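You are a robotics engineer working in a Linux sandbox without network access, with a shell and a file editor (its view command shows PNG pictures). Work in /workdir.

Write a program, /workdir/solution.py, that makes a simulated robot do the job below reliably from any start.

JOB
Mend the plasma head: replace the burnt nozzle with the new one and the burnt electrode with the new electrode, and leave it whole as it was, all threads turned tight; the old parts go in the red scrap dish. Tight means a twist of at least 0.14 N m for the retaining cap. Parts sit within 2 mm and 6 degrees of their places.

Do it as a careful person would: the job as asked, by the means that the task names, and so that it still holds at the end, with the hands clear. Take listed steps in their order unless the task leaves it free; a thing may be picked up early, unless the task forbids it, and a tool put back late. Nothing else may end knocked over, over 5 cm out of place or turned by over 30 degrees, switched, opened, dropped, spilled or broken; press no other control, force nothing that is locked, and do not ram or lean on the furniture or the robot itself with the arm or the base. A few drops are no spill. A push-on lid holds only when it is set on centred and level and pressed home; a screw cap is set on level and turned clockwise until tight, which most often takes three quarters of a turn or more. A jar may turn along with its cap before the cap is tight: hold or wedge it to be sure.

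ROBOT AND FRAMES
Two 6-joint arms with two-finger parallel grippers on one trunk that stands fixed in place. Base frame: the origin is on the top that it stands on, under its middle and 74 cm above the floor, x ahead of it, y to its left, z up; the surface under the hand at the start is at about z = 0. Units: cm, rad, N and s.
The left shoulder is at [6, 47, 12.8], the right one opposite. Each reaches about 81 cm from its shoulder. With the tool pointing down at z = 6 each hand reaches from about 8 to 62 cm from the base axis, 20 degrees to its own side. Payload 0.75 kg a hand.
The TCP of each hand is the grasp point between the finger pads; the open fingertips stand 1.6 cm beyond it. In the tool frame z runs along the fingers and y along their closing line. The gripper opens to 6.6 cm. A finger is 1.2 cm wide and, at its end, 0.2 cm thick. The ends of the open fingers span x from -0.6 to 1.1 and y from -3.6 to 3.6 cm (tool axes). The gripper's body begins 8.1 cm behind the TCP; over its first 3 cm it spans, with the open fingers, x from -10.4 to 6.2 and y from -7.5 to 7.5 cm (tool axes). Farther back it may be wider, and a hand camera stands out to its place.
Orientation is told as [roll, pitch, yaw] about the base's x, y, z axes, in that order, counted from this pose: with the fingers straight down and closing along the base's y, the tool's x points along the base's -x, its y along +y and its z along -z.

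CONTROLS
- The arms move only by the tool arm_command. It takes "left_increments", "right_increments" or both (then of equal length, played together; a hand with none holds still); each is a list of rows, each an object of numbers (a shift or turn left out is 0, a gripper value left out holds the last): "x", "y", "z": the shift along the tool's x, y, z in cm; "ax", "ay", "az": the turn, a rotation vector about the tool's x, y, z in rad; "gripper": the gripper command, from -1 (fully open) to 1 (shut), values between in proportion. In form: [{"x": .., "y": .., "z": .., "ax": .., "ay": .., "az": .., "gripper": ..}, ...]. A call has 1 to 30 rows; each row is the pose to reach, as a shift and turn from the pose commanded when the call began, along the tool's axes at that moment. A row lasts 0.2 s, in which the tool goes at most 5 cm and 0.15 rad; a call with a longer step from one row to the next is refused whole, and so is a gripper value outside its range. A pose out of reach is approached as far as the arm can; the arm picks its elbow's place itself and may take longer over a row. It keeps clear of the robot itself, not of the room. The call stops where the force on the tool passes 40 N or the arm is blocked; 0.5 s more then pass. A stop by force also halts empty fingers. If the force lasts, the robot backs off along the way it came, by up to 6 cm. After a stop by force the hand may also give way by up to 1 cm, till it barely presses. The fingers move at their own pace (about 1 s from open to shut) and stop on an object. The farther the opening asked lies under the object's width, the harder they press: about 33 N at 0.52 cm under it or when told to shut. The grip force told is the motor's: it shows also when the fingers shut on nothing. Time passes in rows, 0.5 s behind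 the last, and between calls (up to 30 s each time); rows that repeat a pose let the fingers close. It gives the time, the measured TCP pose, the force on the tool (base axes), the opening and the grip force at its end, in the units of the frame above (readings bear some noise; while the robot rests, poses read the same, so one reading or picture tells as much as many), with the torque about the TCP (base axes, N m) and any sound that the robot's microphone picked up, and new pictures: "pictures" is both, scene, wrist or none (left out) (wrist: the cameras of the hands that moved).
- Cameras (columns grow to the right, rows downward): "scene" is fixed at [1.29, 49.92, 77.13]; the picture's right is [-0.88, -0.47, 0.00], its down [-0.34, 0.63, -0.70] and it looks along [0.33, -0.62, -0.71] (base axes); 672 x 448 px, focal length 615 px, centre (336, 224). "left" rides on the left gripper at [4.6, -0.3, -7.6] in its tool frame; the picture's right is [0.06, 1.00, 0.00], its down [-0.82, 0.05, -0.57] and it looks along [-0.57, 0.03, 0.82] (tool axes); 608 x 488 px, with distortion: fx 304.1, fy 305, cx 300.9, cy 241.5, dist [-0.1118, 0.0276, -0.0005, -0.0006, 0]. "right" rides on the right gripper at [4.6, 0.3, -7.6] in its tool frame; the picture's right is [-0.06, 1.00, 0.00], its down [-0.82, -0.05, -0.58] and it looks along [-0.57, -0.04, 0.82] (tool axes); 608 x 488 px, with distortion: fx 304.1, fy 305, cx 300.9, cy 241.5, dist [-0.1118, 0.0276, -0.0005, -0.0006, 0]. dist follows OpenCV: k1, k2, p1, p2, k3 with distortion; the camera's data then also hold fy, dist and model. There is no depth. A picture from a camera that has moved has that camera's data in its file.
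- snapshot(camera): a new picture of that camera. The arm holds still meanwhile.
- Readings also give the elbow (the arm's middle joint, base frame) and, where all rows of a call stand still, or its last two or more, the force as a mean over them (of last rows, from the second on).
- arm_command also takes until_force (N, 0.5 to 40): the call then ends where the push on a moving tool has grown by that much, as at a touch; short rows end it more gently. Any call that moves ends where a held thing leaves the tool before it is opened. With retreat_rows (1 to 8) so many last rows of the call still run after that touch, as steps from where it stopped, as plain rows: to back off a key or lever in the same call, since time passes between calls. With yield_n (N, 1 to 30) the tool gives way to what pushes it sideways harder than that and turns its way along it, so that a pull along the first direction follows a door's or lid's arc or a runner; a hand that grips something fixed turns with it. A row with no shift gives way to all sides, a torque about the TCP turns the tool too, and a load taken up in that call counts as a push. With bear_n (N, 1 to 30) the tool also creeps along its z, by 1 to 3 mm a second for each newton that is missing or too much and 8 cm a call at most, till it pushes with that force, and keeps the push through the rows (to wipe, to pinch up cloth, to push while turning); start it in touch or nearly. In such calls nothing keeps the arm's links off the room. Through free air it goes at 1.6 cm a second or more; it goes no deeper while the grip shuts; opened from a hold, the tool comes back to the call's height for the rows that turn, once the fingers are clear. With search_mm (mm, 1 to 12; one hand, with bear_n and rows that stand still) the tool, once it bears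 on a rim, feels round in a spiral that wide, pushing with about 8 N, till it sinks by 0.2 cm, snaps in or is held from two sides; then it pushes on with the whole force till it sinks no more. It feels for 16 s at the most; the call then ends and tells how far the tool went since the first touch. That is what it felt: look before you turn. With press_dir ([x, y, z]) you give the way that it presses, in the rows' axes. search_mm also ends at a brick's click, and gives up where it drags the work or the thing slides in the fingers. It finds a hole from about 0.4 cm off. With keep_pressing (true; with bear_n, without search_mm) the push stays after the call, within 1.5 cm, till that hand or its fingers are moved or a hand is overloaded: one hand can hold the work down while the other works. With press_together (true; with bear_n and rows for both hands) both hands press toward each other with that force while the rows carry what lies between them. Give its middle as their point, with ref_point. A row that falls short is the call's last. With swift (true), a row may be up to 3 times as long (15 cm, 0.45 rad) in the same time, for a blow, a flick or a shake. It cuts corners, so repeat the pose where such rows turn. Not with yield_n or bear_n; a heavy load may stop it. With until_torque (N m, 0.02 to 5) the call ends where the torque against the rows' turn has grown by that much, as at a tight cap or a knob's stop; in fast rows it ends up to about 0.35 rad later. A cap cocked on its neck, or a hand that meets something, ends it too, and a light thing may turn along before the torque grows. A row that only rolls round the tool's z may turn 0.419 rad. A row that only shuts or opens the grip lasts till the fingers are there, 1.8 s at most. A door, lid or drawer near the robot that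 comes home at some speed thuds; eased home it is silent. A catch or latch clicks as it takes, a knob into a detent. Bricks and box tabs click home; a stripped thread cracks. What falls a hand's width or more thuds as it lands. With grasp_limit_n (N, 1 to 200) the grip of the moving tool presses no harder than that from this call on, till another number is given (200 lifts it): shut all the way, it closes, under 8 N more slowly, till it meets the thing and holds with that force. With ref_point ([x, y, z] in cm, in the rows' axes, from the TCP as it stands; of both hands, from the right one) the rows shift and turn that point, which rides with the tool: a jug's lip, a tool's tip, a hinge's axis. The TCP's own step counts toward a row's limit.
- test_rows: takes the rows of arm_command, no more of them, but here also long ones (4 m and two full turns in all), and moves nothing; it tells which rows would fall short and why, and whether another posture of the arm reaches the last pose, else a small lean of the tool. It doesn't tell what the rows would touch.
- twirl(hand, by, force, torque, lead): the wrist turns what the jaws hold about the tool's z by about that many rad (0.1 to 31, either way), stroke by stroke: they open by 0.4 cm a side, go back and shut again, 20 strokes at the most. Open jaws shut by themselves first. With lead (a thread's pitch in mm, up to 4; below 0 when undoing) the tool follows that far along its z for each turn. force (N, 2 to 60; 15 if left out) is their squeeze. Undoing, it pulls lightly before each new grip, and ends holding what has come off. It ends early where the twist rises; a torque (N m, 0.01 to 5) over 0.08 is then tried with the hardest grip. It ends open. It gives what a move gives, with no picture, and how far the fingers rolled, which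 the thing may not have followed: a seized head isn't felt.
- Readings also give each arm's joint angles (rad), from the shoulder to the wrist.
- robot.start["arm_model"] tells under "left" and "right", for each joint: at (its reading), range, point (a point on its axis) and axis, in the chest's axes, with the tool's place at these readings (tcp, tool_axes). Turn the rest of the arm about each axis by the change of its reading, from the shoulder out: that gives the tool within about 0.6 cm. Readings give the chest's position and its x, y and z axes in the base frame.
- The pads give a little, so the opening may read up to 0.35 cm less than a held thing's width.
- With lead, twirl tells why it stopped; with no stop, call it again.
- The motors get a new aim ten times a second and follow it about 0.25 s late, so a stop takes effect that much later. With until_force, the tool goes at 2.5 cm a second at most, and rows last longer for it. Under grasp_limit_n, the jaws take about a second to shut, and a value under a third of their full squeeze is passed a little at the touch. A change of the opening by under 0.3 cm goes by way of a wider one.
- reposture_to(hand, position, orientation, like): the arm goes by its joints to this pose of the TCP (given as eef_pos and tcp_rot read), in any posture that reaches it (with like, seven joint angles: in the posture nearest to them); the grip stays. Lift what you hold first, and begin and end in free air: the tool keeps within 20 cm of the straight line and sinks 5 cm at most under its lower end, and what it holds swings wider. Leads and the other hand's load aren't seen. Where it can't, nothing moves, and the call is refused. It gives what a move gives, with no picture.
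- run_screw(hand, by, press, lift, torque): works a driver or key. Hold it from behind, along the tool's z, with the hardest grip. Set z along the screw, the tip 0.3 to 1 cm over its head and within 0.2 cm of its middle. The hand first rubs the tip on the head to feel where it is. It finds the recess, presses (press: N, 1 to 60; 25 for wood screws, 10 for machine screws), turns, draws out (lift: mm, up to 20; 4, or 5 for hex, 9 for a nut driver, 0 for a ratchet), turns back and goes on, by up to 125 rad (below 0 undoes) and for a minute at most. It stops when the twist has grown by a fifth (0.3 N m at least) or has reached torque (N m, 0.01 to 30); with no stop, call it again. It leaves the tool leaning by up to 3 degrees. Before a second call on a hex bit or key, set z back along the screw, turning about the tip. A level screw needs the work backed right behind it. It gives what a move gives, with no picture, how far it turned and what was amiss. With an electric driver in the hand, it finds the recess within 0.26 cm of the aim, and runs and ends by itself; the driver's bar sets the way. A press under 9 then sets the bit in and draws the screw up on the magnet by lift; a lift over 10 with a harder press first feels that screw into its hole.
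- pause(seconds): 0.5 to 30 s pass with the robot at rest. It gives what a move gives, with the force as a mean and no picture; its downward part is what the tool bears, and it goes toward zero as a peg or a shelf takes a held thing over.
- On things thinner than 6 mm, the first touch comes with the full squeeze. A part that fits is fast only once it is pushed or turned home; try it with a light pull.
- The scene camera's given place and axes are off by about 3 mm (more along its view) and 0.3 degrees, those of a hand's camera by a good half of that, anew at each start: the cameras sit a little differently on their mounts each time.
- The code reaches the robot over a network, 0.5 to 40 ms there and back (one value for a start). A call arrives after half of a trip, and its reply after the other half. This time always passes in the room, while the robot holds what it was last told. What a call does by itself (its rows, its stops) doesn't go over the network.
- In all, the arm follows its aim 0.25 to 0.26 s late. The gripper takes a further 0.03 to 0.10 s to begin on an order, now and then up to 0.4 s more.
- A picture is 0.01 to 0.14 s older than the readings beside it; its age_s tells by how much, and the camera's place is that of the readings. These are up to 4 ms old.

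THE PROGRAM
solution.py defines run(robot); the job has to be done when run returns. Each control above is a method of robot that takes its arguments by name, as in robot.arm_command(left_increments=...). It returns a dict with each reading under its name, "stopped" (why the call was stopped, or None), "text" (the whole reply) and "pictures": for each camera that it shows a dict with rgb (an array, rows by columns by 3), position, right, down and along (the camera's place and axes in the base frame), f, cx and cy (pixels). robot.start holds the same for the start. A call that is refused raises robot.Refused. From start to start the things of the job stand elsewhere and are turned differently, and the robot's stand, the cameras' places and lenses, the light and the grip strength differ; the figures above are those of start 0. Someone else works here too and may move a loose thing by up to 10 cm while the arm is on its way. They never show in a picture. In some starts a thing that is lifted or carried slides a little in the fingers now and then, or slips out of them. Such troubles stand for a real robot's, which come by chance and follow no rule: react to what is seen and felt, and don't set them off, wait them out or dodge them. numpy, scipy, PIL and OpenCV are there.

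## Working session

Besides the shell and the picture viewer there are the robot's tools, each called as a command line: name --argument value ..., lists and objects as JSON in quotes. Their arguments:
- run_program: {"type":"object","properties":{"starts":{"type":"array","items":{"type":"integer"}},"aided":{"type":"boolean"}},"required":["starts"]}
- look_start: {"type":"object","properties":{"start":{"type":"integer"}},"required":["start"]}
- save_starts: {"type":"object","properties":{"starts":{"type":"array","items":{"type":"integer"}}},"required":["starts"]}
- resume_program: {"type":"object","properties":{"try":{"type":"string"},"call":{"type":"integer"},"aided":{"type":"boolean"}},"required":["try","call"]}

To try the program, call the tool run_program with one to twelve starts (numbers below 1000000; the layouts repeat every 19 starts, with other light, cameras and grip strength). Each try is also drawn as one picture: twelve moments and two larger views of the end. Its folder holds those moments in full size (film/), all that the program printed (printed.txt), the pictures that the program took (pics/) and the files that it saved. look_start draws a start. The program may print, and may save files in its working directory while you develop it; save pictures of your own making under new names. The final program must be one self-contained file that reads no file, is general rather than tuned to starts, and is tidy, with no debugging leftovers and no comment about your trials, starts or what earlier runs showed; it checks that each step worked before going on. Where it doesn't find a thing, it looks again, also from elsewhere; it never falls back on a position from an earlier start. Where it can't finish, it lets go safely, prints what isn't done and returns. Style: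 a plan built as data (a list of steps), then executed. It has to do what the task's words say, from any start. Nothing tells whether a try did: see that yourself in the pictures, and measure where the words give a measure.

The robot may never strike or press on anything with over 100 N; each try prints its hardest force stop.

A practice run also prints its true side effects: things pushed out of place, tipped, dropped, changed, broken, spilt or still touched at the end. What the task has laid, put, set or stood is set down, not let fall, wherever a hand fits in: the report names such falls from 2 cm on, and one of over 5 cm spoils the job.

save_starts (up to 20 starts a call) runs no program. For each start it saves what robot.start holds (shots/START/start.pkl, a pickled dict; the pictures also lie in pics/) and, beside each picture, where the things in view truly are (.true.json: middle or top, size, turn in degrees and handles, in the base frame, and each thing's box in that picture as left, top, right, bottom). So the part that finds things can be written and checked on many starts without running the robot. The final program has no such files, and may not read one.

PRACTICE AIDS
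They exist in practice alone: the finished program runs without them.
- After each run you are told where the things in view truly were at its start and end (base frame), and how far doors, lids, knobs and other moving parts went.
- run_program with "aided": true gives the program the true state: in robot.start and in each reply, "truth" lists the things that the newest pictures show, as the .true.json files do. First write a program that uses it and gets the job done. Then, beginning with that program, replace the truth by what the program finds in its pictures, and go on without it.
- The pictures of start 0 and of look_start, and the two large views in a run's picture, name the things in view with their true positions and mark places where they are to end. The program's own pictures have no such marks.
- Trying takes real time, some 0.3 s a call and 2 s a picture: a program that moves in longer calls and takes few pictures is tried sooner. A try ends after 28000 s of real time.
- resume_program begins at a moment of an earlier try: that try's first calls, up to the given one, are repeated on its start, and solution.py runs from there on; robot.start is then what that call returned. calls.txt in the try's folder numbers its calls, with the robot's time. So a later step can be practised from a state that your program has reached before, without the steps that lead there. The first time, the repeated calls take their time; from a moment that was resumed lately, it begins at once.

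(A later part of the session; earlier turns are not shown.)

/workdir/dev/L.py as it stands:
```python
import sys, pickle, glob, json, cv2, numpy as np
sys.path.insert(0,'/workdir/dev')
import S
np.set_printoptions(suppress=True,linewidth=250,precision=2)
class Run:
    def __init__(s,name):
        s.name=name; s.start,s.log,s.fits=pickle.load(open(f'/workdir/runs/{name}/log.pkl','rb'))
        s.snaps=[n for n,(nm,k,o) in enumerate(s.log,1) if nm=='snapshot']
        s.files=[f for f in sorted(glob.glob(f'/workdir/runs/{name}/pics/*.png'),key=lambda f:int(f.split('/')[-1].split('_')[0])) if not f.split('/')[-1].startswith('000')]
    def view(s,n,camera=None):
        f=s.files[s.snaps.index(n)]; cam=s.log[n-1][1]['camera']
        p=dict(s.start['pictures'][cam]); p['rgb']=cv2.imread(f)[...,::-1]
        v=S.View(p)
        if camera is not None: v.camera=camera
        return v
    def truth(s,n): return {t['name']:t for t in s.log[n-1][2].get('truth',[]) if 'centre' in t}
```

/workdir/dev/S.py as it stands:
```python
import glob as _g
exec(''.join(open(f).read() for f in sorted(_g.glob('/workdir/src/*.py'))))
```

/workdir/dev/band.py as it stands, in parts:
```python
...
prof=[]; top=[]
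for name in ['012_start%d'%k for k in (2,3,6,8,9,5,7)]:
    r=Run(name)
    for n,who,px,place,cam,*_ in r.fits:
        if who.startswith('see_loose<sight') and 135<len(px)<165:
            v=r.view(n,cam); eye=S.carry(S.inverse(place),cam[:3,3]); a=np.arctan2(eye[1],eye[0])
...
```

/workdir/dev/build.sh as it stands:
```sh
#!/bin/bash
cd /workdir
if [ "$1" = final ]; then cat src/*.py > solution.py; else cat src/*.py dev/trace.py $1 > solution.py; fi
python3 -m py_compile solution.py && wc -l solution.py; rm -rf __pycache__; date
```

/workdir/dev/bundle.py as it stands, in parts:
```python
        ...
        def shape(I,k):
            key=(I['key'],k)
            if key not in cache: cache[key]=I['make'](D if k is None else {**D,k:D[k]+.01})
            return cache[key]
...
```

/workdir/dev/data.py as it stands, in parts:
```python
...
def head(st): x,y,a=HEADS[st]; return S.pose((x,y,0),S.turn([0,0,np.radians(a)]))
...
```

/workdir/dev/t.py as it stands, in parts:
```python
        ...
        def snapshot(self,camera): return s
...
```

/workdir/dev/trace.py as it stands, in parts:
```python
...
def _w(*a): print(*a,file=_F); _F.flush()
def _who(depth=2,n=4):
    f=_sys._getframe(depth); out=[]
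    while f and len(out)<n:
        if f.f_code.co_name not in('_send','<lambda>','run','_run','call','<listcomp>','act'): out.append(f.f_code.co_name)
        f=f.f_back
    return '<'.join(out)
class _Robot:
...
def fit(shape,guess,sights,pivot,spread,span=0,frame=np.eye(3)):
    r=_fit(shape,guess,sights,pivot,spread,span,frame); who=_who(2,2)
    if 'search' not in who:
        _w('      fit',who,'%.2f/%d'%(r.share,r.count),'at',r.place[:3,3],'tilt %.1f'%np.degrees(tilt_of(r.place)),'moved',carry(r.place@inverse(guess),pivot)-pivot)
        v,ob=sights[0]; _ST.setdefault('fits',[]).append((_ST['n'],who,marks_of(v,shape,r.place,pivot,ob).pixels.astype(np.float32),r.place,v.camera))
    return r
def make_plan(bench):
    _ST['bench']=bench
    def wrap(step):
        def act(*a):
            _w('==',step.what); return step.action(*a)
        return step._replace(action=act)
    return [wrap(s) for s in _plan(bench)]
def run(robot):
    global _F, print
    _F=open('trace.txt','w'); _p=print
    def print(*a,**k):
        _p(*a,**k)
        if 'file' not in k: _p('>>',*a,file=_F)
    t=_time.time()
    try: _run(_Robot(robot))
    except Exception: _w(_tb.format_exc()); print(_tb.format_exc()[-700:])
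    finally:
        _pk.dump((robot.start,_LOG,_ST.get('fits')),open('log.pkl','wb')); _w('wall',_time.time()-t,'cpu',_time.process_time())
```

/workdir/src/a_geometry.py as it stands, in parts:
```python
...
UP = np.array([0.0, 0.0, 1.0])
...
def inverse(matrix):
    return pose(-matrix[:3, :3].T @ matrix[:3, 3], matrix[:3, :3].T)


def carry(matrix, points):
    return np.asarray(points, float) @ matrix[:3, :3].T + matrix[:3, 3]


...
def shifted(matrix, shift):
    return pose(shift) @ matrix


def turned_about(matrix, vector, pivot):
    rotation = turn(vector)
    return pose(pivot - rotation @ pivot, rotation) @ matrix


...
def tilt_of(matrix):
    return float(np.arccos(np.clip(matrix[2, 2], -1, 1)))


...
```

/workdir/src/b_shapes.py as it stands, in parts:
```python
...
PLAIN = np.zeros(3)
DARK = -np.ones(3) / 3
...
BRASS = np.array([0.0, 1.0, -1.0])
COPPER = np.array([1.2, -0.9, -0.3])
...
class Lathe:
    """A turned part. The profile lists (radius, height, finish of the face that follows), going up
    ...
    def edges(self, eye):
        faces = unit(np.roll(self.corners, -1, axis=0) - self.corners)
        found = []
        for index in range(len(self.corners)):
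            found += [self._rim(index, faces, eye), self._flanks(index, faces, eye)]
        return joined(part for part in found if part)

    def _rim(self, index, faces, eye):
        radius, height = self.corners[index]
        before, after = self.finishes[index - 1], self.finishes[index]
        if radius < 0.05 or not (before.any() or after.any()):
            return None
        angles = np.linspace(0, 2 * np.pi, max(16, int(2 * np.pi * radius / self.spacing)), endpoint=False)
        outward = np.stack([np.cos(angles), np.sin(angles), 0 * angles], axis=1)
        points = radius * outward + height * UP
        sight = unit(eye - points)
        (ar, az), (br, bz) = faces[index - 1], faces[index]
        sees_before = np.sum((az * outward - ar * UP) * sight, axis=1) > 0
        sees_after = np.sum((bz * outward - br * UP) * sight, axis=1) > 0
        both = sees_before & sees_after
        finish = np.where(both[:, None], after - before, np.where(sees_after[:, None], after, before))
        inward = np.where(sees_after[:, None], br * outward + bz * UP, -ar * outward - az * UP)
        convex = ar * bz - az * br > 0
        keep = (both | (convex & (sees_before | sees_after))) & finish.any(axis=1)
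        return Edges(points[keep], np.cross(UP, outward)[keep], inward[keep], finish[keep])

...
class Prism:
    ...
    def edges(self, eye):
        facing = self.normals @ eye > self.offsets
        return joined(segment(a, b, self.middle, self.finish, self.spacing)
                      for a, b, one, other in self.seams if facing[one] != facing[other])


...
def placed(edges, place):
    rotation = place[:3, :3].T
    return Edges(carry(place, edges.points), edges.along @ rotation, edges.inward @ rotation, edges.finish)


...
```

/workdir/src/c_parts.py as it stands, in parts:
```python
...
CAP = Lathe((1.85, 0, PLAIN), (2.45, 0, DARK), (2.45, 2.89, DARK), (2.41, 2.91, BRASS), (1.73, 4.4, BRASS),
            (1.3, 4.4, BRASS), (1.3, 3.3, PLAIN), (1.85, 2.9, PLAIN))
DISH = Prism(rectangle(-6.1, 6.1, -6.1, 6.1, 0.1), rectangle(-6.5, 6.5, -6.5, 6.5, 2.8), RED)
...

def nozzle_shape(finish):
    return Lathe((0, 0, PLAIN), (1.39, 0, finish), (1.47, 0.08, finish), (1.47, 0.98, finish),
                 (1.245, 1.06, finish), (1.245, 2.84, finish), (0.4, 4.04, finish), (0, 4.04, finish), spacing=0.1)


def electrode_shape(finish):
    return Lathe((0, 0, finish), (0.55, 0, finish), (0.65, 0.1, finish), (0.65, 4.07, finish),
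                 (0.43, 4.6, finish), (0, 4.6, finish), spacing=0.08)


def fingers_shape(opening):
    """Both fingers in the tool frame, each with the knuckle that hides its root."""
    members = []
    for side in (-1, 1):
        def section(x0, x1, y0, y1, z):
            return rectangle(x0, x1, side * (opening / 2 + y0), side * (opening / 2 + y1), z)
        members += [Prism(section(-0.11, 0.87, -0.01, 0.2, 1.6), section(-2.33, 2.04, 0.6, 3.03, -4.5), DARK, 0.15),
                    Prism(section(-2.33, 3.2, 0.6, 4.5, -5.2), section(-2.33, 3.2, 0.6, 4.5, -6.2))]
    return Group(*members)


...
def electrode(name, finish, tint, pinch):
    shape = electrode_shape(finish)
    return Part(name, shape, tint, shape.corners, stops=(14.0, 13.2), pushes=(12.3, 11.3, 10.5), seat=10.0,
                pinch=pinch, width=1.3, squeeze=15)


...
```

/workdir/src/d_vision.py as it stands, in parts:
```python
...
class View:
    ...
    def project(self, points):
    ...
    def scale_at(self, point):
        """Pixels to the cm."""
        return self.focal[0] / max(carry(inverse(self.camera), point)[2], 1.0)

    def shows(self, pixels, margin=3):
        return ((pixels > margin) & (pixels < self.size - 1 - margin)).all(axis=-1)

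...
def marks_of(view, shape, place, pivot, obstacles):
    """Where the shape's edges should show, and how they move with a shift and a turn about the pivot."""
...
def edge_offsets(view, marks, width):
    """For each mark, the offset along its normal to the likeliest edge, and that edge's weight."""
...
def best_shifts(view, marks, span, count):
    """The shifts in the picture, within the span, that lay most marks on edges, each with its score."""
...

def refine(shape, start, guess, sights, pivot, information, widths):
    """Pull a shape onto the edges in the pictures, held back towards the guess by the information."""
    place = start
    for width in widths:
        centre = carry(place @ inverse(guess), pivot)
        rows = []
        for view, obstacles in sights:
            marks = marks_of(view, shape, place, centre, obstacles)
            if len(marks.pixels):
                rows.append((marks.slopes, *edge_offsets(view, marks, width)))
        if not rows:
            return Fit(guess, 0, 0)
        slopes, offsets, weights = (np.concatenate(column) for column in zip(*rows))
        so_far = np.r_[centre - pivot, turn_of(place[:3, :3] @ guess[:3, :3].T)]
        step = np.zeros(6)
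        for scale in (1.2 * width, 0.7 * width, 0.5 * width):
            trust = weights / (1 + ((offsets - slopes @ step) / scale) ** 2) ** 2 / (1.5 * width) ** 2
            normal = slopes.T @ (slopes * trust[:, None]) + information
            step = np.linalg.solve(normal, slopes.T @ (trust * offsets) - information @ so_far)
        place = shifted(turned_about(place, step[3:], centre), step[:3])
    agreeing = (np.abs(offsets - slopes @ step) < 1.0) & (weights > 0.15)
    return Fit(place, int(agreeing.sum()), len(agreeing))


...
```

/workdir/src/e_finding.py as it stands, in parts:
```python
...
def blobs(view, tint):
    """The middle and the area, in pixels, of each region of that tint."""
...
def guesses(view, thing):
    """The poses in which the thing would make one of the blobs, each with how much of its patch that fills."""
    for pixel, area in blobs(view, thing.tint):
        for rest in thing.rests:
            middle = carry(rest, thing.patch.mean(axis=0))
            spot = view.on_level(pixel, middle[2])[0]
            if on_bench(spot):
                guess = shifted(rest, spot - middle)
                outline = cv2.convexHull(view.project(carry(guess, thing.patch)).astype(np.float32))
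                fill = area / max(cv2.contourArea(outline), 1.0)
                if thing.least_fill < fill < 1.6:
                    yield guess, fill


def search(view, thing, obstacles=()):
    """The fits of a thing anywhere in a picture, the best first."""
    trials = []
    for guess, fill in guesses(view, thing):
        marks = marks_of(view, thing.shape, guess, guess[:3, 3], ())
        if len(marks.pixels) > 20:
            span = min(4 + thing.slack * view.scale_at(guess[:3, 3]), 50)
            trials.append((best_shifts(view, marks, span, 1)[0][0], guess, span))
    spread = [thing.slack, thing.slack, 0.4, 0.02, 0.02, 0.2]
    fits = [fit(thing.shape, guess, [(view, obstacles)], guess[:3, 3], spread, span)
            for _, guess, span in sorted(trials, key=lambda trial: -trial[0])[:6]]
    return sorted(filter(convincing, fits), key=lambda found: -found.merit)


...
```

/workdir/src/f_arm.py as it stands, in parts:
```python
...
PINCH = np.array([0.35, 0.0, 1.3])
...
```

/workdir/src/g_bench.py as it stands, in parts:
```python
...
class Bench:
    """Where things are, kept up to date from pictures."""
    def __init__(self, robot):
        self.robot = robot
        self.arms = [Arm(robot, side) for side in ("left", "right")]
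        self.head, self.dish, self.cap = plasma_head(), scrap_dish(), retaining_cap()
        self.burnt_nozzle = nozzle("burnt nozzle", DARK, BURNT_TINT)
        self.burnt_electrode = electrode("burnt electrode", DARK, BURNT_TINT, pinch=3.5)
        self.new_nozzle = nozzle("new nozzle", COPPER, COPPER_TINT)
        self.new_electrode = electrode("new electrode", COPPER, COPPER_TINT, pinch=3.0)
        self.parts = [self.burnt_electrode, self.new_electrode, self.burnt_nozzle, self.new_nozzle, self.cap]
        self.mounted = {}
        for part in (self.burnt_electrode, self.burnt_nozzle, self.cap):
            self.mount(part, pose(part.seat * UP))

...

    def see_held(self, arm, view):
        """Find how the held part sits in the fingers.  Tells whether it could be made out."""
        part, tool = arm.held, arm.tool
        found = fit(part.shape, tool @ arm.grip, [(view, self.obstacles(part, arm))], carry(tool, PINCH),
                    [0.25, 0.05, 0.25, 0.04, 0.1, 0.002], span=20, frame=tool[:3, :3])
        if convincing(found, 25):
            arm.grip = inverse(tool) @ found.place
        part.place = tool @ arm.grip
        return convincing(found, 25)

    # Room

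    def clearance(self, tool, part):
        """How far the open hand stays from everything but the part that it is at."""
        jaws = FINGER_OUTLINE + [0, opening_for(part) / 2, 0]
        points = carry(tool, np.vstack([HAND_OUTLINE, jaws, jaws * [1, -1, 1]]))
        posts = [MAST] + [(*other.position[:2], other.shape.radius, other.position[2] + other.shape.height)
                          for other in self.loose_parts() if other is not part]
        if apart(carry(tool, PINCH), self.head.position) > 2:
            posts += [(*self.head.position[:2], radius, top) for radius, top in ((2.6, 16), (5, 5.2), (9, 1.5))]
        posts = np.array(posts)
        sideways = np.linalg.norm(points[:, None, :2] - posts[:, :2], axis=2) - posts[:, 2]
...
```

View /workdir/view/e.png

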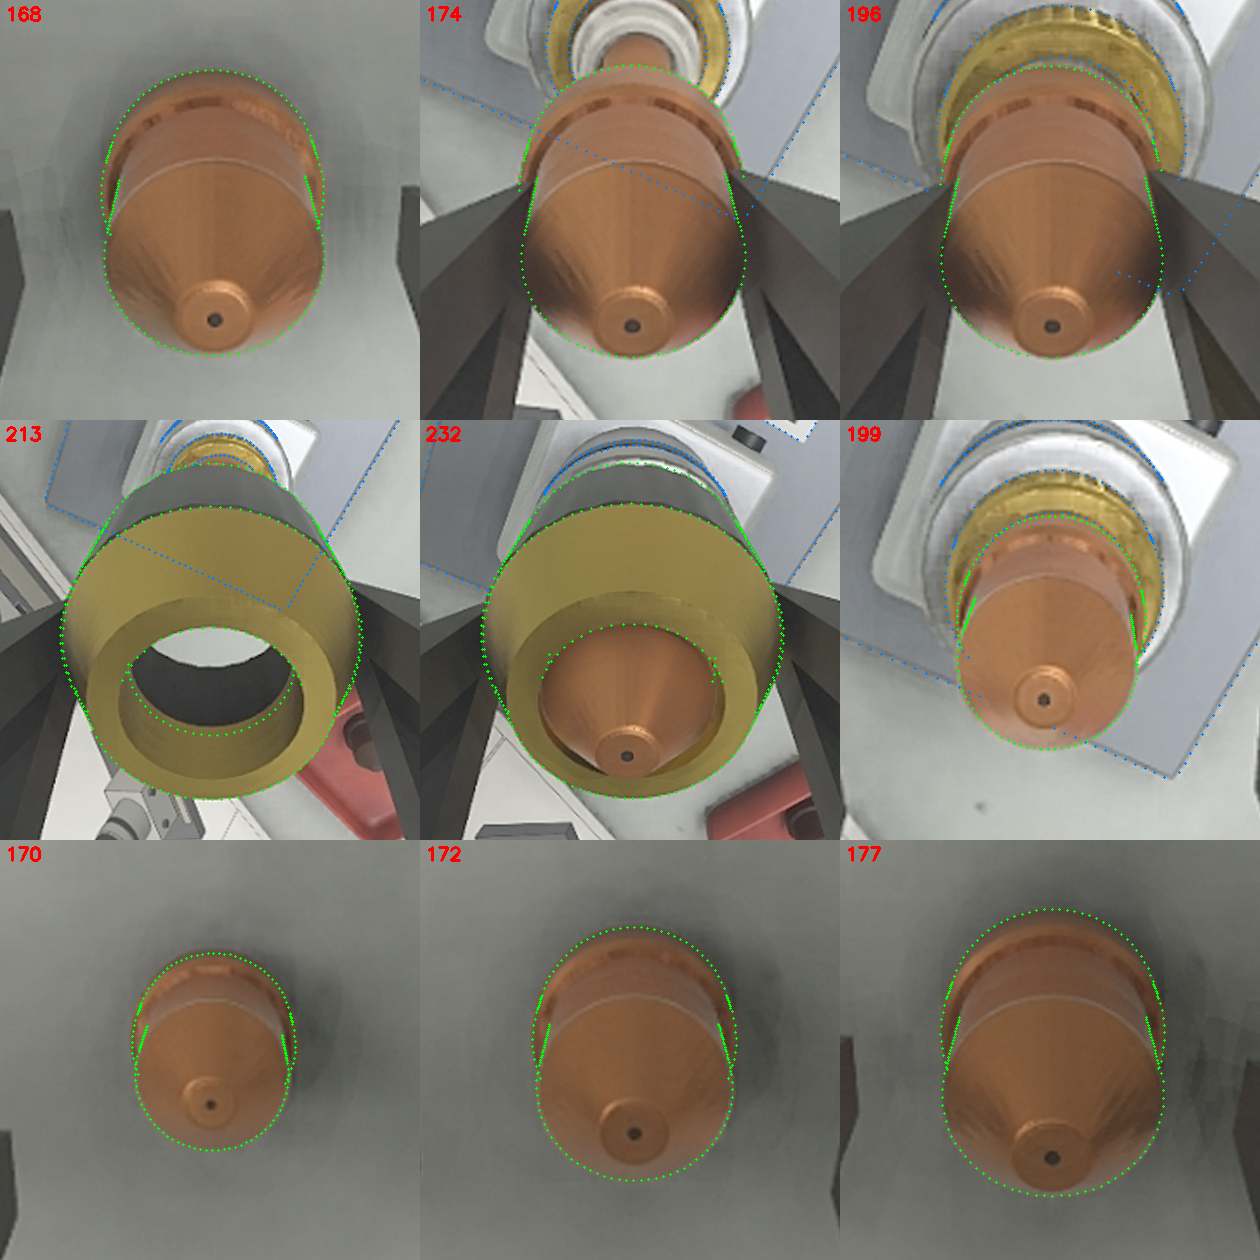

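```bash
cd /workdir && cat > dev/cal.py <<'EOF'
from L import *
import re
def collect(names,step):
    out=[]
    for name in names:
        r=Run(name); tr=open(f'/workdir/runs/{name}/trace.txt').read().split('\n'); cur=None; st={}
        for l in tr:
            if l.startswith('=='): cur=l
            m=re.match(r'\s*(\d+) snapshot',l)
            if m: st[int(m[1])]=cur
        width=None
        for n,who,px,place,cam,*_ in r.fits:
            if n in st and step in st[n] and who.startswith(('see_loose<sight','see_held<insert','see_held<watch')):
                if 'held' in who and place[2,3]<13.4: continue
                out.append((r,n,who,place,cam))
    return out
def calibrate(make,p,names,items,sig):
    p=np.array(p,float); views=[(r.view(n,cam),place,who) for r,n,who,place,cam in items]
    places=[v[1] for v in views]
    for it in range(4):
        N=np.diag(1/np.square(sig)); g=np.zeros(len(p)); sh=make(*p); shares=[]
        for i,(v,_,who) in enumerate(views):
            f=S.fit(sh,places[i],[(v,())],S.carry(places[i],2.3*S.UP),[.2]*3+[.06,.06,.001]); places[i]=f.place; shares.append(f.share)
            m=S.marks_of(v,sh,f.place,f.place[:3,3],()); off,w=S.edge_offsets(v,m,1.2)
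            e=S.placed(sh.edges(S.carry(S.inverse(f.place),v.camera[:3,3])),f.place); allpx=v.project(e.points)
            D=np.zeros((len(off),len(p)))
            for k in range(len(p)):
                q=p.copy(); q[k]+=0.004; e2=S.placed(make(*q).edges(S.carry(S.inverse(f.place),v.camera[:3,3])),f.place); px2=v.project(e2.points)
                d=px2[None]-m.pixels[:,None]; j=np.argmin(np.linalg.norm(d,axis=2)+5*np.abs(e2.finish[None]-m.finish[:,None]).sum(2),axis=1)
                D[:,k]=np.clip(np.sum(d[np.arange(len(j)),j]*m.normals,1)/0.004,-70,70)
            t=w/(1+(off/0.8)**2)**2; A=m.slopes; H=A.T@(A*t[:,None])+np.diag([25]*3+[300,300,1e6]); B=A.T@(D*t[:,None])
            N+=D.T@(D*t[:,None])-B.T@np.linalg.solve(H,B); g+=D.T@(t*off)-B.T@np.linalg.solve(H,A.T@(t*off))
        p+=np.linalg.solve(N,g); print(dict(zip(names,p.round(3).tolist())),'share %.2f'%np.mean(shares))
    print([(who[4:8],round(np.degrees(S.tilt_of(pl)),1),r.truth(n).get(PART,{}).get('tilt')) for pl,(r,n,who,_,_) in zip(places,items)])
runs=['012_start%d'%k for k in (2,3,6,8,9,5,7)]+['011_start0','011_start12','011_start4']
C,P,D=S.COPPER,S.PLAIN,S.DARK
if sys.argv[1]=='e':
    PART='new electrode'; items=collect(runs,'new electrode')[::2]
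    calibrate(lambda f,b0,b1,c,t,d:S.Lathe((0,0,C),(f,0,C),(.65,.1,C),(.65,b0,D),(.65,b1,C),(.65,c,C),(t,4.6,C),(d,4.6,P),(0,4.6,P),spacing=.08),[.55,.5,.72,4.07,.43,.11],'f b0 b1 c t d'.split(),items,[.01]*6)
else:
    PART='new nozzle'; items=collect(runs,'new nozzle')[::2]
    calibrate(lambda rf,h,rb,c,top,t,d:S.Lathe((0,0,P),(rf-.08,0,C),(rf,.08,C),(rf,h,C),(rb,h+.08,C),(rb,c,C),(t,top,C),(d,top,D),(0,top,D),spacing=.1),[1.47,.98,1.245,2.84,4.04,.4,.09],'rf h rb c top t d'.split(),items,[.002,.01,.01,.01,.01,.01,.01])
EOF
cd dev && python3 cal.py e && python3 cal.py n
```

```text
{'f': 0.551, 'b0': 0.511, 'b1': 0.739, 'c': 4.053, 't': 0.421, 'd': 0.102} share 0.82
{'f': 0.552, 'b0': 0.519, 'b1': 0.752, 'c': 4.041, 't': 0.418, 'd': 0.1} share 0.83
{'f': 0.554, 'b0': 0.523, 'b1': 0.76, 'c': 4.032, 't': 0.418, 'd': 0.099} share 0.83
{'f': 0.556, 'b0': 0.526, 'b1': 0.764, 'c': 4.024, 't': 0.418, 'd': 0.099} share 0.83
[('loos', np.float64(0.2), 0), ('loos', np.float64(0.6), 0), ('held', np.float64(0.2), 1), ('loos', np.float64(1.1), 0), ('held', np.float64(2.5), 1), ('loos', np.float64(1.1), 0), ('loos', np.float64(1.0), 0), ('held', np.float64(0.9), 0), ('loos', np.float64(0.9), 0), ('held', np.float64(2.3), 1), ('held', np.float64(0.4), 1), ('loos', np.float64(0.3), 0), ('held', np.float64(1.8), 0), ('loos', np.float64(1.3), 0), ('loos', np.float64(1.0), 0), ('held', np.float64(1.1), 0), ('loos', np.float64(0.7), 0), ('held', np.float64(3.9), 0), ('loos', np.float64(0.4), 0), ('loos', np.float64(0.4), 0), ('held', np.float64(0.3), 1), ('loos', np.float64(0.7), 0), ('held', np.float64(1.6), 0), ('loos', np.float64(0.6), 0), ('loos', np.float64(1.2), 0), ('held', np.float64(0.9), 2)]
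{'rf': 1.472, 'h': 0.976, 'rb': 1.238, 'c': 2.835, 'top': 4.041, 't': 0.394, 'd': 0.079} share 0.72
{'rf': 1.473, 'h': 0.971, 'rb': 1.234, 'c': 2.83, 'top': 4.039, 't': 0.39, 'd': 0.075} share 0.74
{'rf': 1.474, 'h': 0.966, 'rb': 1.233, 'c': 2.826, 'top': 4.037, 't': 0.389, 'd': 0.075} share 0.74
{'rf': 1.475, 'h': 0.961, 'rb': 1.232, 'c': 2.823, 'top': 4.035, 't': 0.388, 'd': 0.075} share 0.74
[('loos', np.float64(0.5), 0), ('loos', np.float64(0.4), 0), ('held', np.float64(0.1), 0), ('loos', np.float64(0.8), 0), ('loos', np.float64(0.2), 0), ('held', np.float64(1.8), 2), ('held', np.float64(4.3), 4), ('loos', np.float64(0.9), 0), ('held', np.float64(0.4), 1), ('held', np.float64(1.5), 2), ('loos', np.float64(0.1), 0), ('loos', np.float64(1.0), 0), ('held', np.float64(0.1), 1), ('loos', np.float64(0.9), 0), ('loos', np.float64(0.4), 0), ('held', np.float64(1.9), 2), ('loos', np.float64(1.2), 0), ('loos', np.float64(0.4), 0), ('held', np.float64(0.7), 1), ('held', np.float64(0.3), 1), ('loos', np.float64(0.3), 0), ('held', np.float64(1.9), 3), ('held', np.float64(0.4), 1), ('loos', np.float64(1.1), 0), ('loos', np.float64(0.9), 0)]
```

```bash
cd /workdir && python3 - <<'EOF'
p='src/c_parts.py'; s=open(p).read()
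a=s.index("def nozzle_shape"); b=s.index("def fingers_shape")
s=s[:a]+'''def nozzle_shape(finish):
    return Lathe((0, 0, PLAIN), (1.39, 0, finish), (1.475, 0.08, finish), (1.475, 0.96, finish),
                 (1.235, 1.04, finish), (1.235, 2.82, finish), (0.39, 4.035, finish), (0.075, 4.035, DARK),
                 (0, 4.035, DARK), spacing=0.1)


def electrode_shape(finish, tip):
    return Lathe((0, 0, finish), (0.555, 0, finish), (0.65, 0.1, finish), (0.65, 0.525, DARK), (0.65, 0.76, finish),
                 (0.65, 4.03, finish), (0.42, 4.6, finish), (0.1, 4.6, tip), (0, 4.6, tip), spacing=0.08)


'''+s[b:]
s=s.replace("    shape = electrode_shape(finish)\n","    shape = electrode_shape(finish, PLAIN if finish is COPPER else finish)\n")
s=s.replace("(1.3, 4.4, BRASS), (1.3, 3.3, PLAIN)","(1.3, 4.4, BRASS), (1.3, 3.42, PLAIN)")
open(p,'w').write(s)
p='src/b_shapes.py'; s=open(p).read()
s=s.replace("max(16, int(2 * np.pi * radius / self.spacing))","max(12, int(2 * np.pi * radius / self.spacing))")
open(p,'w').write(s)
p='src/d_vision.py'; s=open(p).read()
s=s.replace('''def refine(''','''def shortlist(view, shape, guesses, obstacles, slack, count):
    """The guesses whose outlines best meet edges once shifted by up to the slack, each with that span in pixels."""
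    trials = []
    for guess in guesses:
        marks = marks_of(view, shape, guess, guess[:3, 3], obstacles)
        if len(marks.pixels) > 20:
            span = min(4 + slack * view.scale_at(guess[:3, 3]), 50)
            trials.append((best_shifts(view, marks, span, 1)[0][0], guess, span))
    return [trial[1:] for trial in sorted(trials, key=lambda trial: -trial[0])[:count]]


def refine(''')
open(p,'w').write(s)
p='src/e_finding.py'; s=open(p).read()
a=s.index("    trials = []"); b=s.index("    return sorted(filter")
s=s[:a]+'''    spread = [thing.slack, thing.slack, 0.4, 0.02, 0.02, 0.2]
    fits = [fit(thing.shape, guess, [(view, obstacles)], guess[:3, 3], spread, span)
            for guess, span in shortlist(view, thing.shape, guesses(view, thing), (), thing.slack, 6)]
'''+s[b:]
s=s.replace("yield guess, fill","yield guess").replace('''make one of the blobs, each with how much of its patch that fills."""''','''make one of the blobs."""''')
open(p,'w').write(s)
p='src/g_bench.py'; s=open(p).read()
a=s.index("    def see_held"); b=s.index("    # Room")
s=s[:a]+'''    def see_held(self, arm, view):
        """Find how the held part sits in the fingers, where it may have slid or swung.  Tells whether it shows."""
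        part, tool = arm.held, arm.tool
        obstacles, pinch, last = self.obstacles(part, arm), carry(tool, PINCH), tool @ arm.grip

        def fitted(guess, span):
            return fit(part.shape, guess, [(view, obstacles)], pinch, [0.25, 0.05, 0.25, 0.04, 0.07, 0.002], span,
                       tool[:3, :3])
        found = fitted(last, 0)
        others = [turned_about(shifted(last, -slide * UP), swing * tool[:3, 1], pinch)
                  for slide in np.arange(-0.4, 2.1, 0.4) for swing in np.arange(-3, 4) * 0.14]
        other = max((fitted(*trial) for trial in shortlist(view, part.shape, others, obstacles, 0.15, 4)),
                    key=lambda trial: trial.merit, default=found)
        if other.merit > found.merit + 0.12 * found.total:
            found = other
        if found.share > 0.3:
            arm.grip = inverse(tool) @ found.place
        part.place = tool @ arm.grip
        return found.share > 0.3

'''+s[b:]
open(p,'w').write(s)
p='dev/trace.py'; s=open(p).read()
s=s.replace("if 'search' not in who:","if 'search' not in who and 'fitted' not in who:")
s=s.replace("def make_plan(bench):","""_see_held=Bench.see_held
def _sh(self,arm,view):
    t=_time.process_time(); g0=arm.grip; ok=_see_held(self,arm,view); part=arm.held; ob=self.obstacles(part,arm)
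    m=marks_of(view,part.shape,part.place,part.position,ob); off,w=edge_offsets(view,m,1) if len(m.pixels) else (np.zeros(1),np.zeros(1))
    tr=_ST['truth'].get(part.name); th=_ST['truth'].get('plasma head'); c=carry(part.place,part.shape.height/2*UP)
    _w('      held',ok,'%.2f/%d'%(np.mean((abs(off)<1)&(w>.15)),len(off)),'foot-head',part.position-self.head.position,'tilt %.1f'%np.degrees(tilt_of(part.place)),'slid',inverse(arm.grip)[:3,:3]@(PINCH-arm.grip[:3,3]),
       *(('ERR',c-self.head.position-np.array(tr['centre'])+np.array(th['centre'])*[1,1,0],tr['tilt']) if tr and th else ()),'%.1fs'%(_time.process_time()-t))
    _ST.setdefault('fits',[]).append((_ST['n'],'see_held<'+_who(2,1),m.pixels.astype(np.float32),part.place,view.camera,arm.tool,g0,arm.opening,self.head.place))
    return ok
Bench.see_held=_sh
def make_plan(bench):""")
s=s.replace("    finally:\n","    finally:\n        _Robot(robot).snapshot(camera='scene')\n")
open(p,'w').write(s)
EOF
dev/build.sh
```

```text
1517 solution.py
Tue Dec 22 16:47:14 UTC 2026
```

run_program --starts '[1,4,10,11,13,14,15,16,17,18,19,20]' --aided true

```text
start 1: the program ran to its end; ended at 356 s after 284 calls; force stops 0; side effects: none; picture: runs/013_start1/film.png
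truly, at the start (base frame, cm): plasma head middle [36.8, 7.8, 5.6], turned -86.0 degrees; new electrode middle [21.7, -26.0, 2.3], turned 176.0 degrees; new nozzle middle [15.5, -23.2, 2.0], turned -142.0 degrees; retaining cap middle [36.8, 7.8, 12.3], turned -86.0 degrees; burnt nozzle middle [36.8, 7.8, 13.9], turned -86.0 degrees; red scrap dish top [28.5, 27.7, 0.4], turned -63.0 degrees; green spares tray middle [33.9, -13.4, 1.2], turned -91.0 degrees; red scrap dish middle [28.5, 27.7, 1.4], turned -63.0 degrees; die spring middle [12.0, 13.0, 1.1], turned -85.0 degrees; head leaflet middle [59.4, 10.9, 13.3], turned -86.0 degrees; die spring middle [10.0, -21.0, 1.1], turned -99.0 degrees; insulating bush middle [22.0, 49.0, 1.3], turned -94.0 degrees
truly, at the end (base frame, cm): plasma head middle [37.3, 8.4, 5.6], turned -81.0 degrees; new nozzle middle [37.2, 8.4, 13.9], turned -107.0 degrees; retaining cap middle [37.3, 8.4, 12.3], turned -40.0 degrees; burnt nozzle middle [30.6, 25.8, 2.4], turned -70.0 degrees; burnt electrode middle [27.4, 28.5, 2.7], turned -73.0 degrees; red scrap dish top [28.5, 27.7, 0.4], turned -63.0 degrees; insulating bush middle [22.0, 49.0, 1.3], turned -94.0 degrees; red scrap dish middle [28.5, 27.7, 1.4], turned -63.0 degrees; green spares tray middle [33.9, -13.4, 1.2], turned -91.0 degrees; die spring middle [10.0, -21.0, 1.1], turned -99.0 degrees
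The head is mended.

start 4: the program ran to its end; ended at 108 s after 76 calls; force stops 0; side effects: none; picture: runs/013_start4/film.png
truly, at the start (base frame, cm): plasma head middle [33.8, 10.4, 5.6], turned -103.0 degrees; new electrode middle [38.4, -20.7, 2.8], turned 72.0 degrees; new nozzle middle [9.0, -8.3, 2.0], turned -101.0 degrees; retaining cap middle [33.8, 10.4, 12.3], turned -103.0 degrees; burnt nozzle middle [33.8, 10.4, 13.9], turned -103.0 degrees; red scrap dish top [31.6, 27.5, 0.4], turned -99.0 degrees; red scrap dish middle [31.6, 27.5, 1.4], turned -99.0 degrees; green spares tray middle [34.0, -16.2, 1.2], turned -120.0 degrees; die spring middle [12.0, 13.0, 1.1], turned -85.0 degrees; head leaflet middle [60.7, 10.7, 13.3], turned -91.0 degrees; die spring middle [10.0, -21.0, 1.1], turned -99.0 degrees; insulating bush middle [22.0, 49.0, 1.3], turned -94.0 degrees
truly, at the end (base frame, cm): plasma head middle [33.8, 10.4, 5.6], turned -103.0 degrees; new electrode middle [38.4, -20.7, 2.8], turned 72.0 degrees; new nozzle middle [9.0, -8.3, 2.0], turned -101.0 degrees; retaining cap middle [33.8, 10.4, 12.7], turned -65.0 degrees; burnt nozzle middle [33.7, 10.4, 13.9], turned -103.0 degrees; red scrap dish top [31.6, 27.5, 0.4], turned -99.0 degrees; red scrap dish middle [31.6, 27.5, 1.4], turned -99.0 degrees; head leaflet middle [60.7, 10.7, 13.3], turned -91.0 degrees; die spring middle [12.0, 13.0, 1.1], turned -85.0 degrees; green spares tray middle [34.0, -16.2, 1.2], turned -120.0 degrees; die spring middle [10.0, -21.0, 1.1], turned -99.0 degrees; insulating bush middle [22.0, 49.0, 1.3], turned -94.0 degrees
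Trouble in 'set the cap aside': the retaining cap has left the fingers

start 10: the program ran to its end; ended at 244 s after 190 calls; force stops 0; side effects: none; picture: runs/013_start10/film.png
truly, at the start (base frame, cm): plasma head middle [31.9, -0.8, 5.6], turned -90.0 degrees; new electrode middle [35.6, -22.8, 2.8], turned 7.0 degrees; new nozzle middle [32.5, -17.1, 2.5], turned 121.0 degrees; retaining cap middle [31.9, -0.8, 12.3], turned -90.0 degrees; burnt nozzle middle [31.9, -0.8, 13.9], turned -90.0 degrees; red scrap dish top [25.4, 21.2, 0.4], turned -74.0 degrees; green spares tray middle [31.8, -23.8, 1.2], turned -80.0 degrees; red scrap dish middle [25.4, 21.2, 1.4], turned -74.0 degrees; head leaflet middle [57.4, -10.4, 13.3], turned -76.0 degrees; die spring middle [12.0, 3.0, 1.1], turned -85.0 degrees; die spring middle [10.0, -31.0, 1.1], turned -99.0 degrees; insulating bush middle [22.0, 39.0, 1.3], turned -94.0 degrees
truly, at the end (base frame, cm): plasma head middle [31.9, -0.8, 5.6], turned -90.0 degrees; swirl ring middle [31.9, -0.9, 11.4], turned -92.0 degrees; new nozzle middle [31.8, -0.9, 14.0], turned 135.0 degrees; retaining cap middle [19.8, -9.2, 2.2], turned -31.0 degrees; burnt nozzle middle [27.1, 19.0, 2.4], turned -78.0 degrees; burnt electrode middle [24.5, 22.3, 2.7], turned -81.0 degrees; red scrap dish top [25.4, 21.2, 0.4], turned -74.0 degrees; die spring middle [12.0, 3.0, 1.1], turned -85.0 degrees; green spares tray middle [31.8, -23.8, 1.2], turned -80.0 degrees; die spring middle [10.0, -31.0, 1.1], turned -99.0 degrees; insulating bush middle [22.0, 39.0, 1.3], turned -94.0 degrees; red scrap dish middle [25.4, 21.2, 1.4], turned -74.0 degrees; head leaflet middle [57.4, -10.4, 13.3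], turned -76.0 degrees
Trouble in 'put the cap on': the retaining cap has left the fingers

start 11: the program ran to its end; ended at 342 s after 268 calls; force stops 0; side effects: none; picture: runs/013_start11/film.png
truly, at the start (base frame, cm): plasma head middle [33.8, -1.0, 5.6], turned -115.0 degrees; new electrode middle [39.1, -29.4, 2.8], turned -7.0 degrees; new nozzle middle [20.3, -21.0, 2.0], turned 12.0 degrees; retaining cap middle [33.8, -1.0, 12.3], turned -115.0 degrees; burnt nozzle middle [33.8, -1.0, 13.9], turned -115.0 degrees; red scrap dish top [25.9, 21.1, 0.4], turned -91.0 degrees; green spares tray middle [33.3, -27.0, 1.2], turned -80.0 degrees; red scrap dish middle [25.9, 21.1, 1.4], turned -91.0 degrees; head leaflet middle [58.5, -3.7, 13.3], turned -94.0 degrees; die spring middle [12.0, 3.0, 1.1], turned -85.0 degrees; die spring middle [10.0, -31.0, 1.1], turned -99.0 degrees; insulating bush middle [22.0, 39.0, 1.3], turned -94.0 degrees
truly, at the end (base frame, cm): plasma head middle [33.8, -1.0, 5.6], turned -115.0 degrees; swirl ring middle [33.8, -1.0, 11.4], turned -116.0 degrees; new nozzle middle [33.8, -1.0, 13.9], turned 8.0 degrees; retaining cap middle [33.8, -1.0, 12.3], turned -120.0 degrees; burnt nozzle middle [27.6, 18.7, 2.4], turned -103.0 degrees; burnt electrode middle [25.0, 22.2, 2.7], turned -110.0 degrees; red scrap dish top [25.9, 21.1, 0.4], turned -91.0 degrees; green spares tray middle [33.3, -27.0, 1.2], turned -80.0 degrees; red scrap dish middle [25.9, 21.1, 1.4], turned -91.0 degrees; die spring middle [10.0, -31.0, 1.1], turned -99.0 degrees
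The head is mended.

start 13: the program ran to its end; ended at 278 s after 215 calls; force stops 0; side effects: ts cap is still touched; picture: runs/013_start13/film.png
truly, at the start (base frame, cm): plasma head middle [39.0, 7.4, 5.6], turned -41.0 degrees; new electrode middle [34.5, -20.4, 2.8], turned -148.0 degrees; new nozzle middle [16.7, -8.2, 2.0], turned 0.0 degrees; retaining cap middle [39.0, 7.4, 12.3], turned -41.0 degrees; burnt nozzle middle [39.0, 7.4, 13.9], turned -41.0 degrees; red scrap dish top [26.8, 26.3, 0.4], turned -84.0 degrees; red scrap dish middle [26.8, 26.3, 1.4], turned -84.0 degrees; green spares tray middle [28.7, -17.8, 1.2], turned -86.0 degrees; die spring middle [12.0, 13.0, 1.1], turned -85.0 degrees; head leaflet middle [60.0, 10.2, 13.3], turned -91.0 degrees; insulating bush middle [22.0, 49.0, 1.3], turned -94.0 degrees
truly, at the end (base frame, cm): plasma head middle [39.0, 7.4, 5.6], turned -41.0 degrees; swirl ring middle [39.1, 7.4, 11.4], turned -41.0 degrees; new nozzle middle [39.0, 7.5, 14.0], turned 24.0 degrees; retaining cap middle [39.3, 7.5, 19.9], turned -1.0 degrees; burnt nozzle middle [29.0, 24.2, 2.4], turned -28.0 degrees; burnt electrode middle [25.8, 27.3, 2.7], turned -34.0 degrees; red scrap dish top [26.8, 26.3, 0.4], turned -84.0 degrees; head leaflet middle [60.0, 10.2, 13.3], turned -91.0 degrees; red scrap dish middle [26.8, 26.3, 1.4], turned -84.0 degrees; green spares tray middle [28.7, -17.8, 1.2], turned -86.0 degrees; die spring middle [12.0, 13.0, 1.1], turned -85.0 degrees
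Trouble in 'put the cap on': the plasma head is not where it was

start 14: the program ran to its end; ended at 347 s after 266 calls; force stops 0; side effects: none; picture: runs/013_start14/film.png
truly, at the start (base frame, cm): plasma head middle [39.7, 8.3, 5.6], turned -98.0 degrees; new electrode middle [15.5, 4.1, 2.3], turned 18.0 degrees; new nozzle middle [31.9, -26.3, 2.0], turned -167.0 degrees; retaining cap middle [39.7, 8.3, 12.3], turned -98.0 degrees; burnt nozzle middle [39.7, 8.3, 13.9], turned -98.0 degrees; red scrap dish top [25.3, 26.5, 0.4], turned -81.0 degrees; green spares tray middle [34.3, -11.3, 1.2], turned -89.0 degrees; red scrap dish middle [25.3, 26.5, 1.4], turned -81.0 degrees; head leaflet middle [60.3, 8.7, 13.3], turned -92.0 degrees; die spring middle [12.0, 13.0, 1.1], turned -85.0 degrees; insulating bush middle [22.0, 49.0, 1.3], turned -94.0 degrees
truly, at the end (base frame, cm): plasma head middle [39.6, 8.3, 5.6], turned -99.0 degrees; new nozzle middle [39.6, 8.3, 13.9], turned -104.0 degrees; retaining cap middle [39.6, 8.3, 12.3], turned -73.0 degrees; burnt nozzle middle [27.4, 24.7, 2.4], turned -90.0 degrees; burnt electrode middle [24.2, 27.4, 2.7], turned -96.0 degrees; red scrap dish top [25.3, 26.5, 0.4], turned -81.0 degrees; insulating bush middle [22.0, 49.0, 1.3], turned -94.0 degrees; red scrap dish middle [25.3, 26.5, 1.4], turned -81.0 degrees; green spares tray middle [34.3, -11.3, 1.2], turned -89.0 degrees
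The head is mended.

start 15: the program ran to its end; ended at 129 s after 92 calls; force stops 0; side effects: none; picture: runs/013_start15/film.png
truly, at the start (base frame, cm): plasma head middle [20.7, 1.5, 5.6], turned -88.0 degrees; new electrode middle [28.0, -12.7, 2.3], turned 83.0 degrees; new nozzle middle [33.2, -12.9, 2.0], turned -102.0 degrees; retaining cap middle [20.7, 1.5, 12.3], turned -88.0 degrees; burnt nozzle middle [20.7, 1.5, 13.9], turned -88.0 degrees; red scrap dish top [28.4, 17.8, 0.4], turned -85.0 degrees; red scrap dish middle [28.4, 17.8, 1.4], turned -85.0 degrees; head leaflet middle [55.0, 7.7, 13.3], turned -101.0 degrees; green spares tray middle [37.6, -28.1, 1.2], turned -63.0 degrees; die spring middle [12.0, 3.0, 1.1], turned -85.0 degrees; insulating bush middle [22.0, 39.0, 1.3], turned -94.0 degrees
truly, at the end (base frame, cm): plasma head middle [20.8, 1.6, 5.6], turned -87.0 degrees; swirl ring middle [20.8, 1.7, 11.4], turned -87.0 degrees; new electrode middle [28.0, -12.7, 2.3], turned 83.0 degrees; new nozzle middle [33.2, -12.9, 2.0], turned -102.0 degrees; retaining cap middle [13.5, 16.4, 2.2], turned -64.0 degrees; burnt nozzle middle [20.8, 1.7, 13.9], turned -80.0 degrees; red scrap dish top [28.4, 17.8, 0.4], turned -85.0 degrees; die spring middle [12.0, 3.0, 1.1], turned -85.0 degrees; red scrap dish middle [28.4, 17.8, 1.4], turned -85.0 degrees; green spares tray middle [37.6, -28.1, 1.2], turned -63.0 degrees; head leaflet middle [55.0, 7.7, 13.3], turned -101.0 degrees; insulating bush middle [22.0, 39.0, 1.3], turned -94.0 degrees
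Trouble in 'put the burnt nozzle in the dish': the burnt nozzle has left the fingers

start 16: the program ran to its end; ended at 352 s after 266 calls; force stops 0; side effects: none; picture: runs/013_start16/film.png
truly, at the start (base frame, cm): plasma head middle [30.1, 9.7, 5.6], turned -96.0 degrees; new electrode middle [30.7, -21.3, 2.8], turned 51.0 degrees; new nozzle middle [13.3, 8.2, 2.0], turned 20.0 degrees; retaining cap middle [30.1, 9.7, 12.3], turned -96.0 degrees; burnt nozzle middle [30.1, 9.7, 13.9], turned -96.0 degrees; red scrap dish top [35.6, 30.9, 0.4], turned -75.0 degrees; red scrap dish middle [35.6, 30.9, 1.4], turned -75.0 degrees; insulating bush middle [22.0, 49.0, 1.3], turned -94.0 degrees; head leaflet middle [56.4, 6.2, 13.3], turned -87.0 degrees; die spring middle [12.0, 13.0, 1.1], turned -85.0 degrees; green spares tray middle [27.6, -18.0, 1.2], turned -77.0 degrees
truly, at the end (base frame, cm): plasma head middle [30.1, 9.7, 5.6], turned -96.0 degrees; new nozzle middle [30.2, 9.8, 13.9], turned 21.0 degrees; retaining cap middle [30.1, 9.7, 12.3], turned -58.0 degrees; burnt nozzle middle [38.1, 29.6, 2.4], turned -71.0 degrees; burnt electrode middle [34.4, 31.6, 2.7], turned -68.0 degrees; red scrap dish top [35.6, 30.9, 0.4], turned -75.0 degrees; insulating bush middle [22.0, 49.0, 1.3], turned -94.0 degrees; red scrap dish middle [35.6, 30.9, 1.4], turned -75.0 degrees; green spares tray middle [27.6, -18.0, 1.2], turned -77.0 degrees; die spring middle [10.0, -21.0, 1.1], turned -99.0 degrees
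The head is mended.

start 17: the program ran to its end; ended at 403 s after 327 calls; force stops 0; side effects: none; picture: runs/013_start17/film.png
truly, at the start (base frame, cm): plasma head middle [35.6, -1.2, 5.6], turned -48.0 degrees; new electrode middle [14.5, -10.9, 2.3], turned -1.0 degrees; new nozzle middle [27.9, -26.8, 2.5], turned -118.0 degrees; retaining cap middle [35.6, -1.2, 12.3], turned -48.0 degrees; burnt nozzle middle [35.6, -1.2, 13.9], turned -48.0 degrees; red scrap dish top [31.1, 20.5, 0.4], turned -98.0 degrees; red scrap dish middle [31.1, 20.5, 1.4], turned -98.0 degrees; green spares tray middle [34.5, -25.3, 1.2], turned -124.0 degrees; die spring middle [12.0, 3.0, 1.1], turned -85.0 degrees; head leaflet middle [61.5, -4.4, 13.3], turned -88.0 degrees; insulating bush middle [22.0, 39.0, 1.3], turned -94.0 degrees
truly, at the end (base frame, cm): plasma head middle [35.6, -1.2, 5.6], turned -48.0 degrees; new nozzle middle [35.6, -1.2, 13.9], turned -108.0 degrees; retaining cap middle [35.6, -1.2, 12.3], turned -15.0 degrees; burnt nozzle middle [33.1, 18.3, 2.4], turned -29.0 degrees; burnt electrode middle [30.0, 21.5, 2.7], turned -36.0 degrees; red scrap dish top [31.1, 20.5, 0.4], turned -98.0 degrees; insulating bush middle [22.0, 39.0, 1.3], turned -94.0 degrees; green spares tray middle [34.5, -25.3, 1.2], turned -124.0 degrees; red scrap dish middle [31.1, 20.5, 1.4], turned -98.0 degrees
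The head is mended.

start 18: the program ran to its end; ended at 346 s after 269 calls; force stops 0; side effects: none; picture: runs/013_start18/film.png
truly, at the start (base frame, cm): plasma head middle [21.9, 7.1, 5.6], turned -74.0 degrees; new electrode middle [32.1, -13.0, 2.8], turned 67.0 degrees; new nozzle middle [27.4, -27.7, 2.0], turned 169.0 degrees; retaining cap middle [21.9, 7.1, 12.3], turned -74.0 degrees; burnt nozzle middle [21.9, 7.1, 13.9], turned -74.0 degrees; red scrap dish top [27.3, 30.0, 0.4], turned -81.0 degrees; green spares tray middle [26.9, -17.2, 1.2], turned -86.0 degrees; red scrap dish middle [27.3, 30.0, 1.4], turned -81.0 degrees; die spring middle [12.0, 13.0, 1.1], turned -85.0 degrees; head leaflet middle [61.0, 18.7, 13.3], turned -87.0 degrees; die spring middle [10.0, -21.0, 1.1], turned -99.0 degrees; insulating bush middle [22.0, 49.0, 1.3], turned -94.0 degrees
truly, at the end (base frame, cm): plasma head middle [21.9, 7.1, 5.6], turned -74.0 degrees; new nozzle middle [21.9, 7.1, 13.9], turned -161.0 degrees; retaining cap middle [21.9, 7.1, 12.3], turned -33.0 degrees; burnt nozzle middle [29.0, 27.5, 2.4], turned -45.0 degrees; burnt electrode middle [26.0, 31.1, 2.7], turned -46.0 degrees; red scrap dish top [27.3, 30.0, 0.4], turned -81.0 degrees; insulating bush middle [22.0, 49.0, 1.3], turned -94.0 degrees; red scrap dish middle [27.3, 30.0, 1.4], turned -81.0 degrees; green spares tray middle [26.9, -17.2, 1.2], turned -86.0 degrees; die spring middle [10.0, -21.0, 1.1], turned -99.0 degrees; head leaflet middle [61.0, 18.7, 13.3], turned -87.0 degrees
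The head is mended.

start 19: the program ran to its end; ended at 334 s after 244 calls; force stops 0; side effects: none; picture: runs/013_start19/film.png
truly, at the start (base frame, cm): plasma head middle [30.6, -2.8, 5.6], turned -59.0 degrees; new electrode middle [34.3, -27.9, 2.8], turned -148.0 degrees; new nozzle middle [20.1, -20.7, 2.0], turned 42.0 degrees; retaining cap middle [30.6, -2.8, 12.3], turned -59.0 degrees; burnt nozzle middle [30.6, -2.8, 13.9], turned -59.0 degrees; red scrap dish top [30.1, 19.6, 0.4], turned -83.0 degrees; head leaflet middle [51.6, 8.1, 13.3], turned -92.0 degrees; red scrap dish middle [30.1, 19.6, 1.4], turned -83.0 degrees; green spares tray middle [36.2, -28.0, 1.2], turned -94.0 degrees; die spring middle [12.0, 3.0, 1.1], turned -85.0 degrees; die spring middle [10.0, -31.0, 1.1], turned -99.0 degrees; insulating bush middle [22.0, 39.0, 1.3], turned -94.0 degrees
truly, at the end (base frame, cm): plasma head middle [30.4, -2.8, 5.6], turned -57.0 degrees; new nozzle middle [30.3, -2.8, 13.9], turned 40.0 degrees; retaining cap middle [30.4, -2.8, 12.3], turned -16.0 degrees; burnt nozzle middle [32.0, 17.5, 2.4], turned -38.0 degrees; burnt electrode middle [29.1, 20.7, 2.7], turned -45.0 degrees; red scrap dish top [30.1, 19.6, 0.4], turned -83.0 degrees; insulating bush middle [22.0, 39.0, 1.3], turned -94.0 degrees; green spares tray middle [36.2, -28.0, 1.2], turned -94.0 degrees; die spring middle [10.0, -31.0, 1.1], turned -99.0 degrees; red scrap dish middle [30.1, 19.6, 1.4], turned -83.0 degrees
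The head is mended.

start 20: the program ran to its end; ended at 360 s after 278 calls; force stops 0; side effects: none; picture: runs/013_start20/film.png
truly, at the start (base frame, cm): plasma head middle [36.8, 7.8, 5.6], turned -86.0 degrees; new electrode middle [21.7, -26.0, 2.3], turned 176.0 degrees; new nozzle middle [15.5, -23.2, 2.0], turned -142.0 degrees; retaining cap middle [36.8, 7.8, 12.3], turned -86.0 degrees; burnt nozzle middle [36.8, 7.8, 13.9], turned -86.0 degrees; red scrap dish top [28.5, 27.7, 0.4], turned -63.0 degrees; green spares tray middle [33.9, -13.4, 1.2], turned -91.0 degrees; red scrap dish middle [28.5, 27.7, 1.4], turned -63.0 degrees; head leaflet middle [59.4, 10.9, 13.3], turned -86.0 degrees; die spring middle [12.0, 13.0, 1.1], turned -85.0 degrees; die spring middle [10.0, -21.0, 1.1], turned -99.0 degrees; insulating bush middle [22.0, 49.0, 1.3], turned -94.0 degrees
truly, at the end (base frame, cm): plasma head middle [37.0, 8.0, 5.6], turned -84.0 degrees; new nozzle middle [36.9, 8.0, 13.9], turned -107.0 degrees; retaining cap middle [37.0, 8.0, 12.3], turned -55.0 degrees; burnt nozzle middle [30.7, 25.9, 2.4], turned -73.0 degrees; burnt electrode middle [27.3, 28.4, 2.7], turned -73.0 degrees; red scrap dish top [28.5, 27.7, 0.4], turned -63.0 degrees; insulating bush middle [22.0, 49.0, 1.3], turned -94.0 degrees; red scrap dish middle [28.5, 27.7, 1.4], turned -63.0 degrees; green spares tray middle [33.9, -13.4, 1.2], turned -91.0 degrees; die spring middle [10.0, -21.0, 1.1], turned -99.0 degrees
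The head is mended.
```

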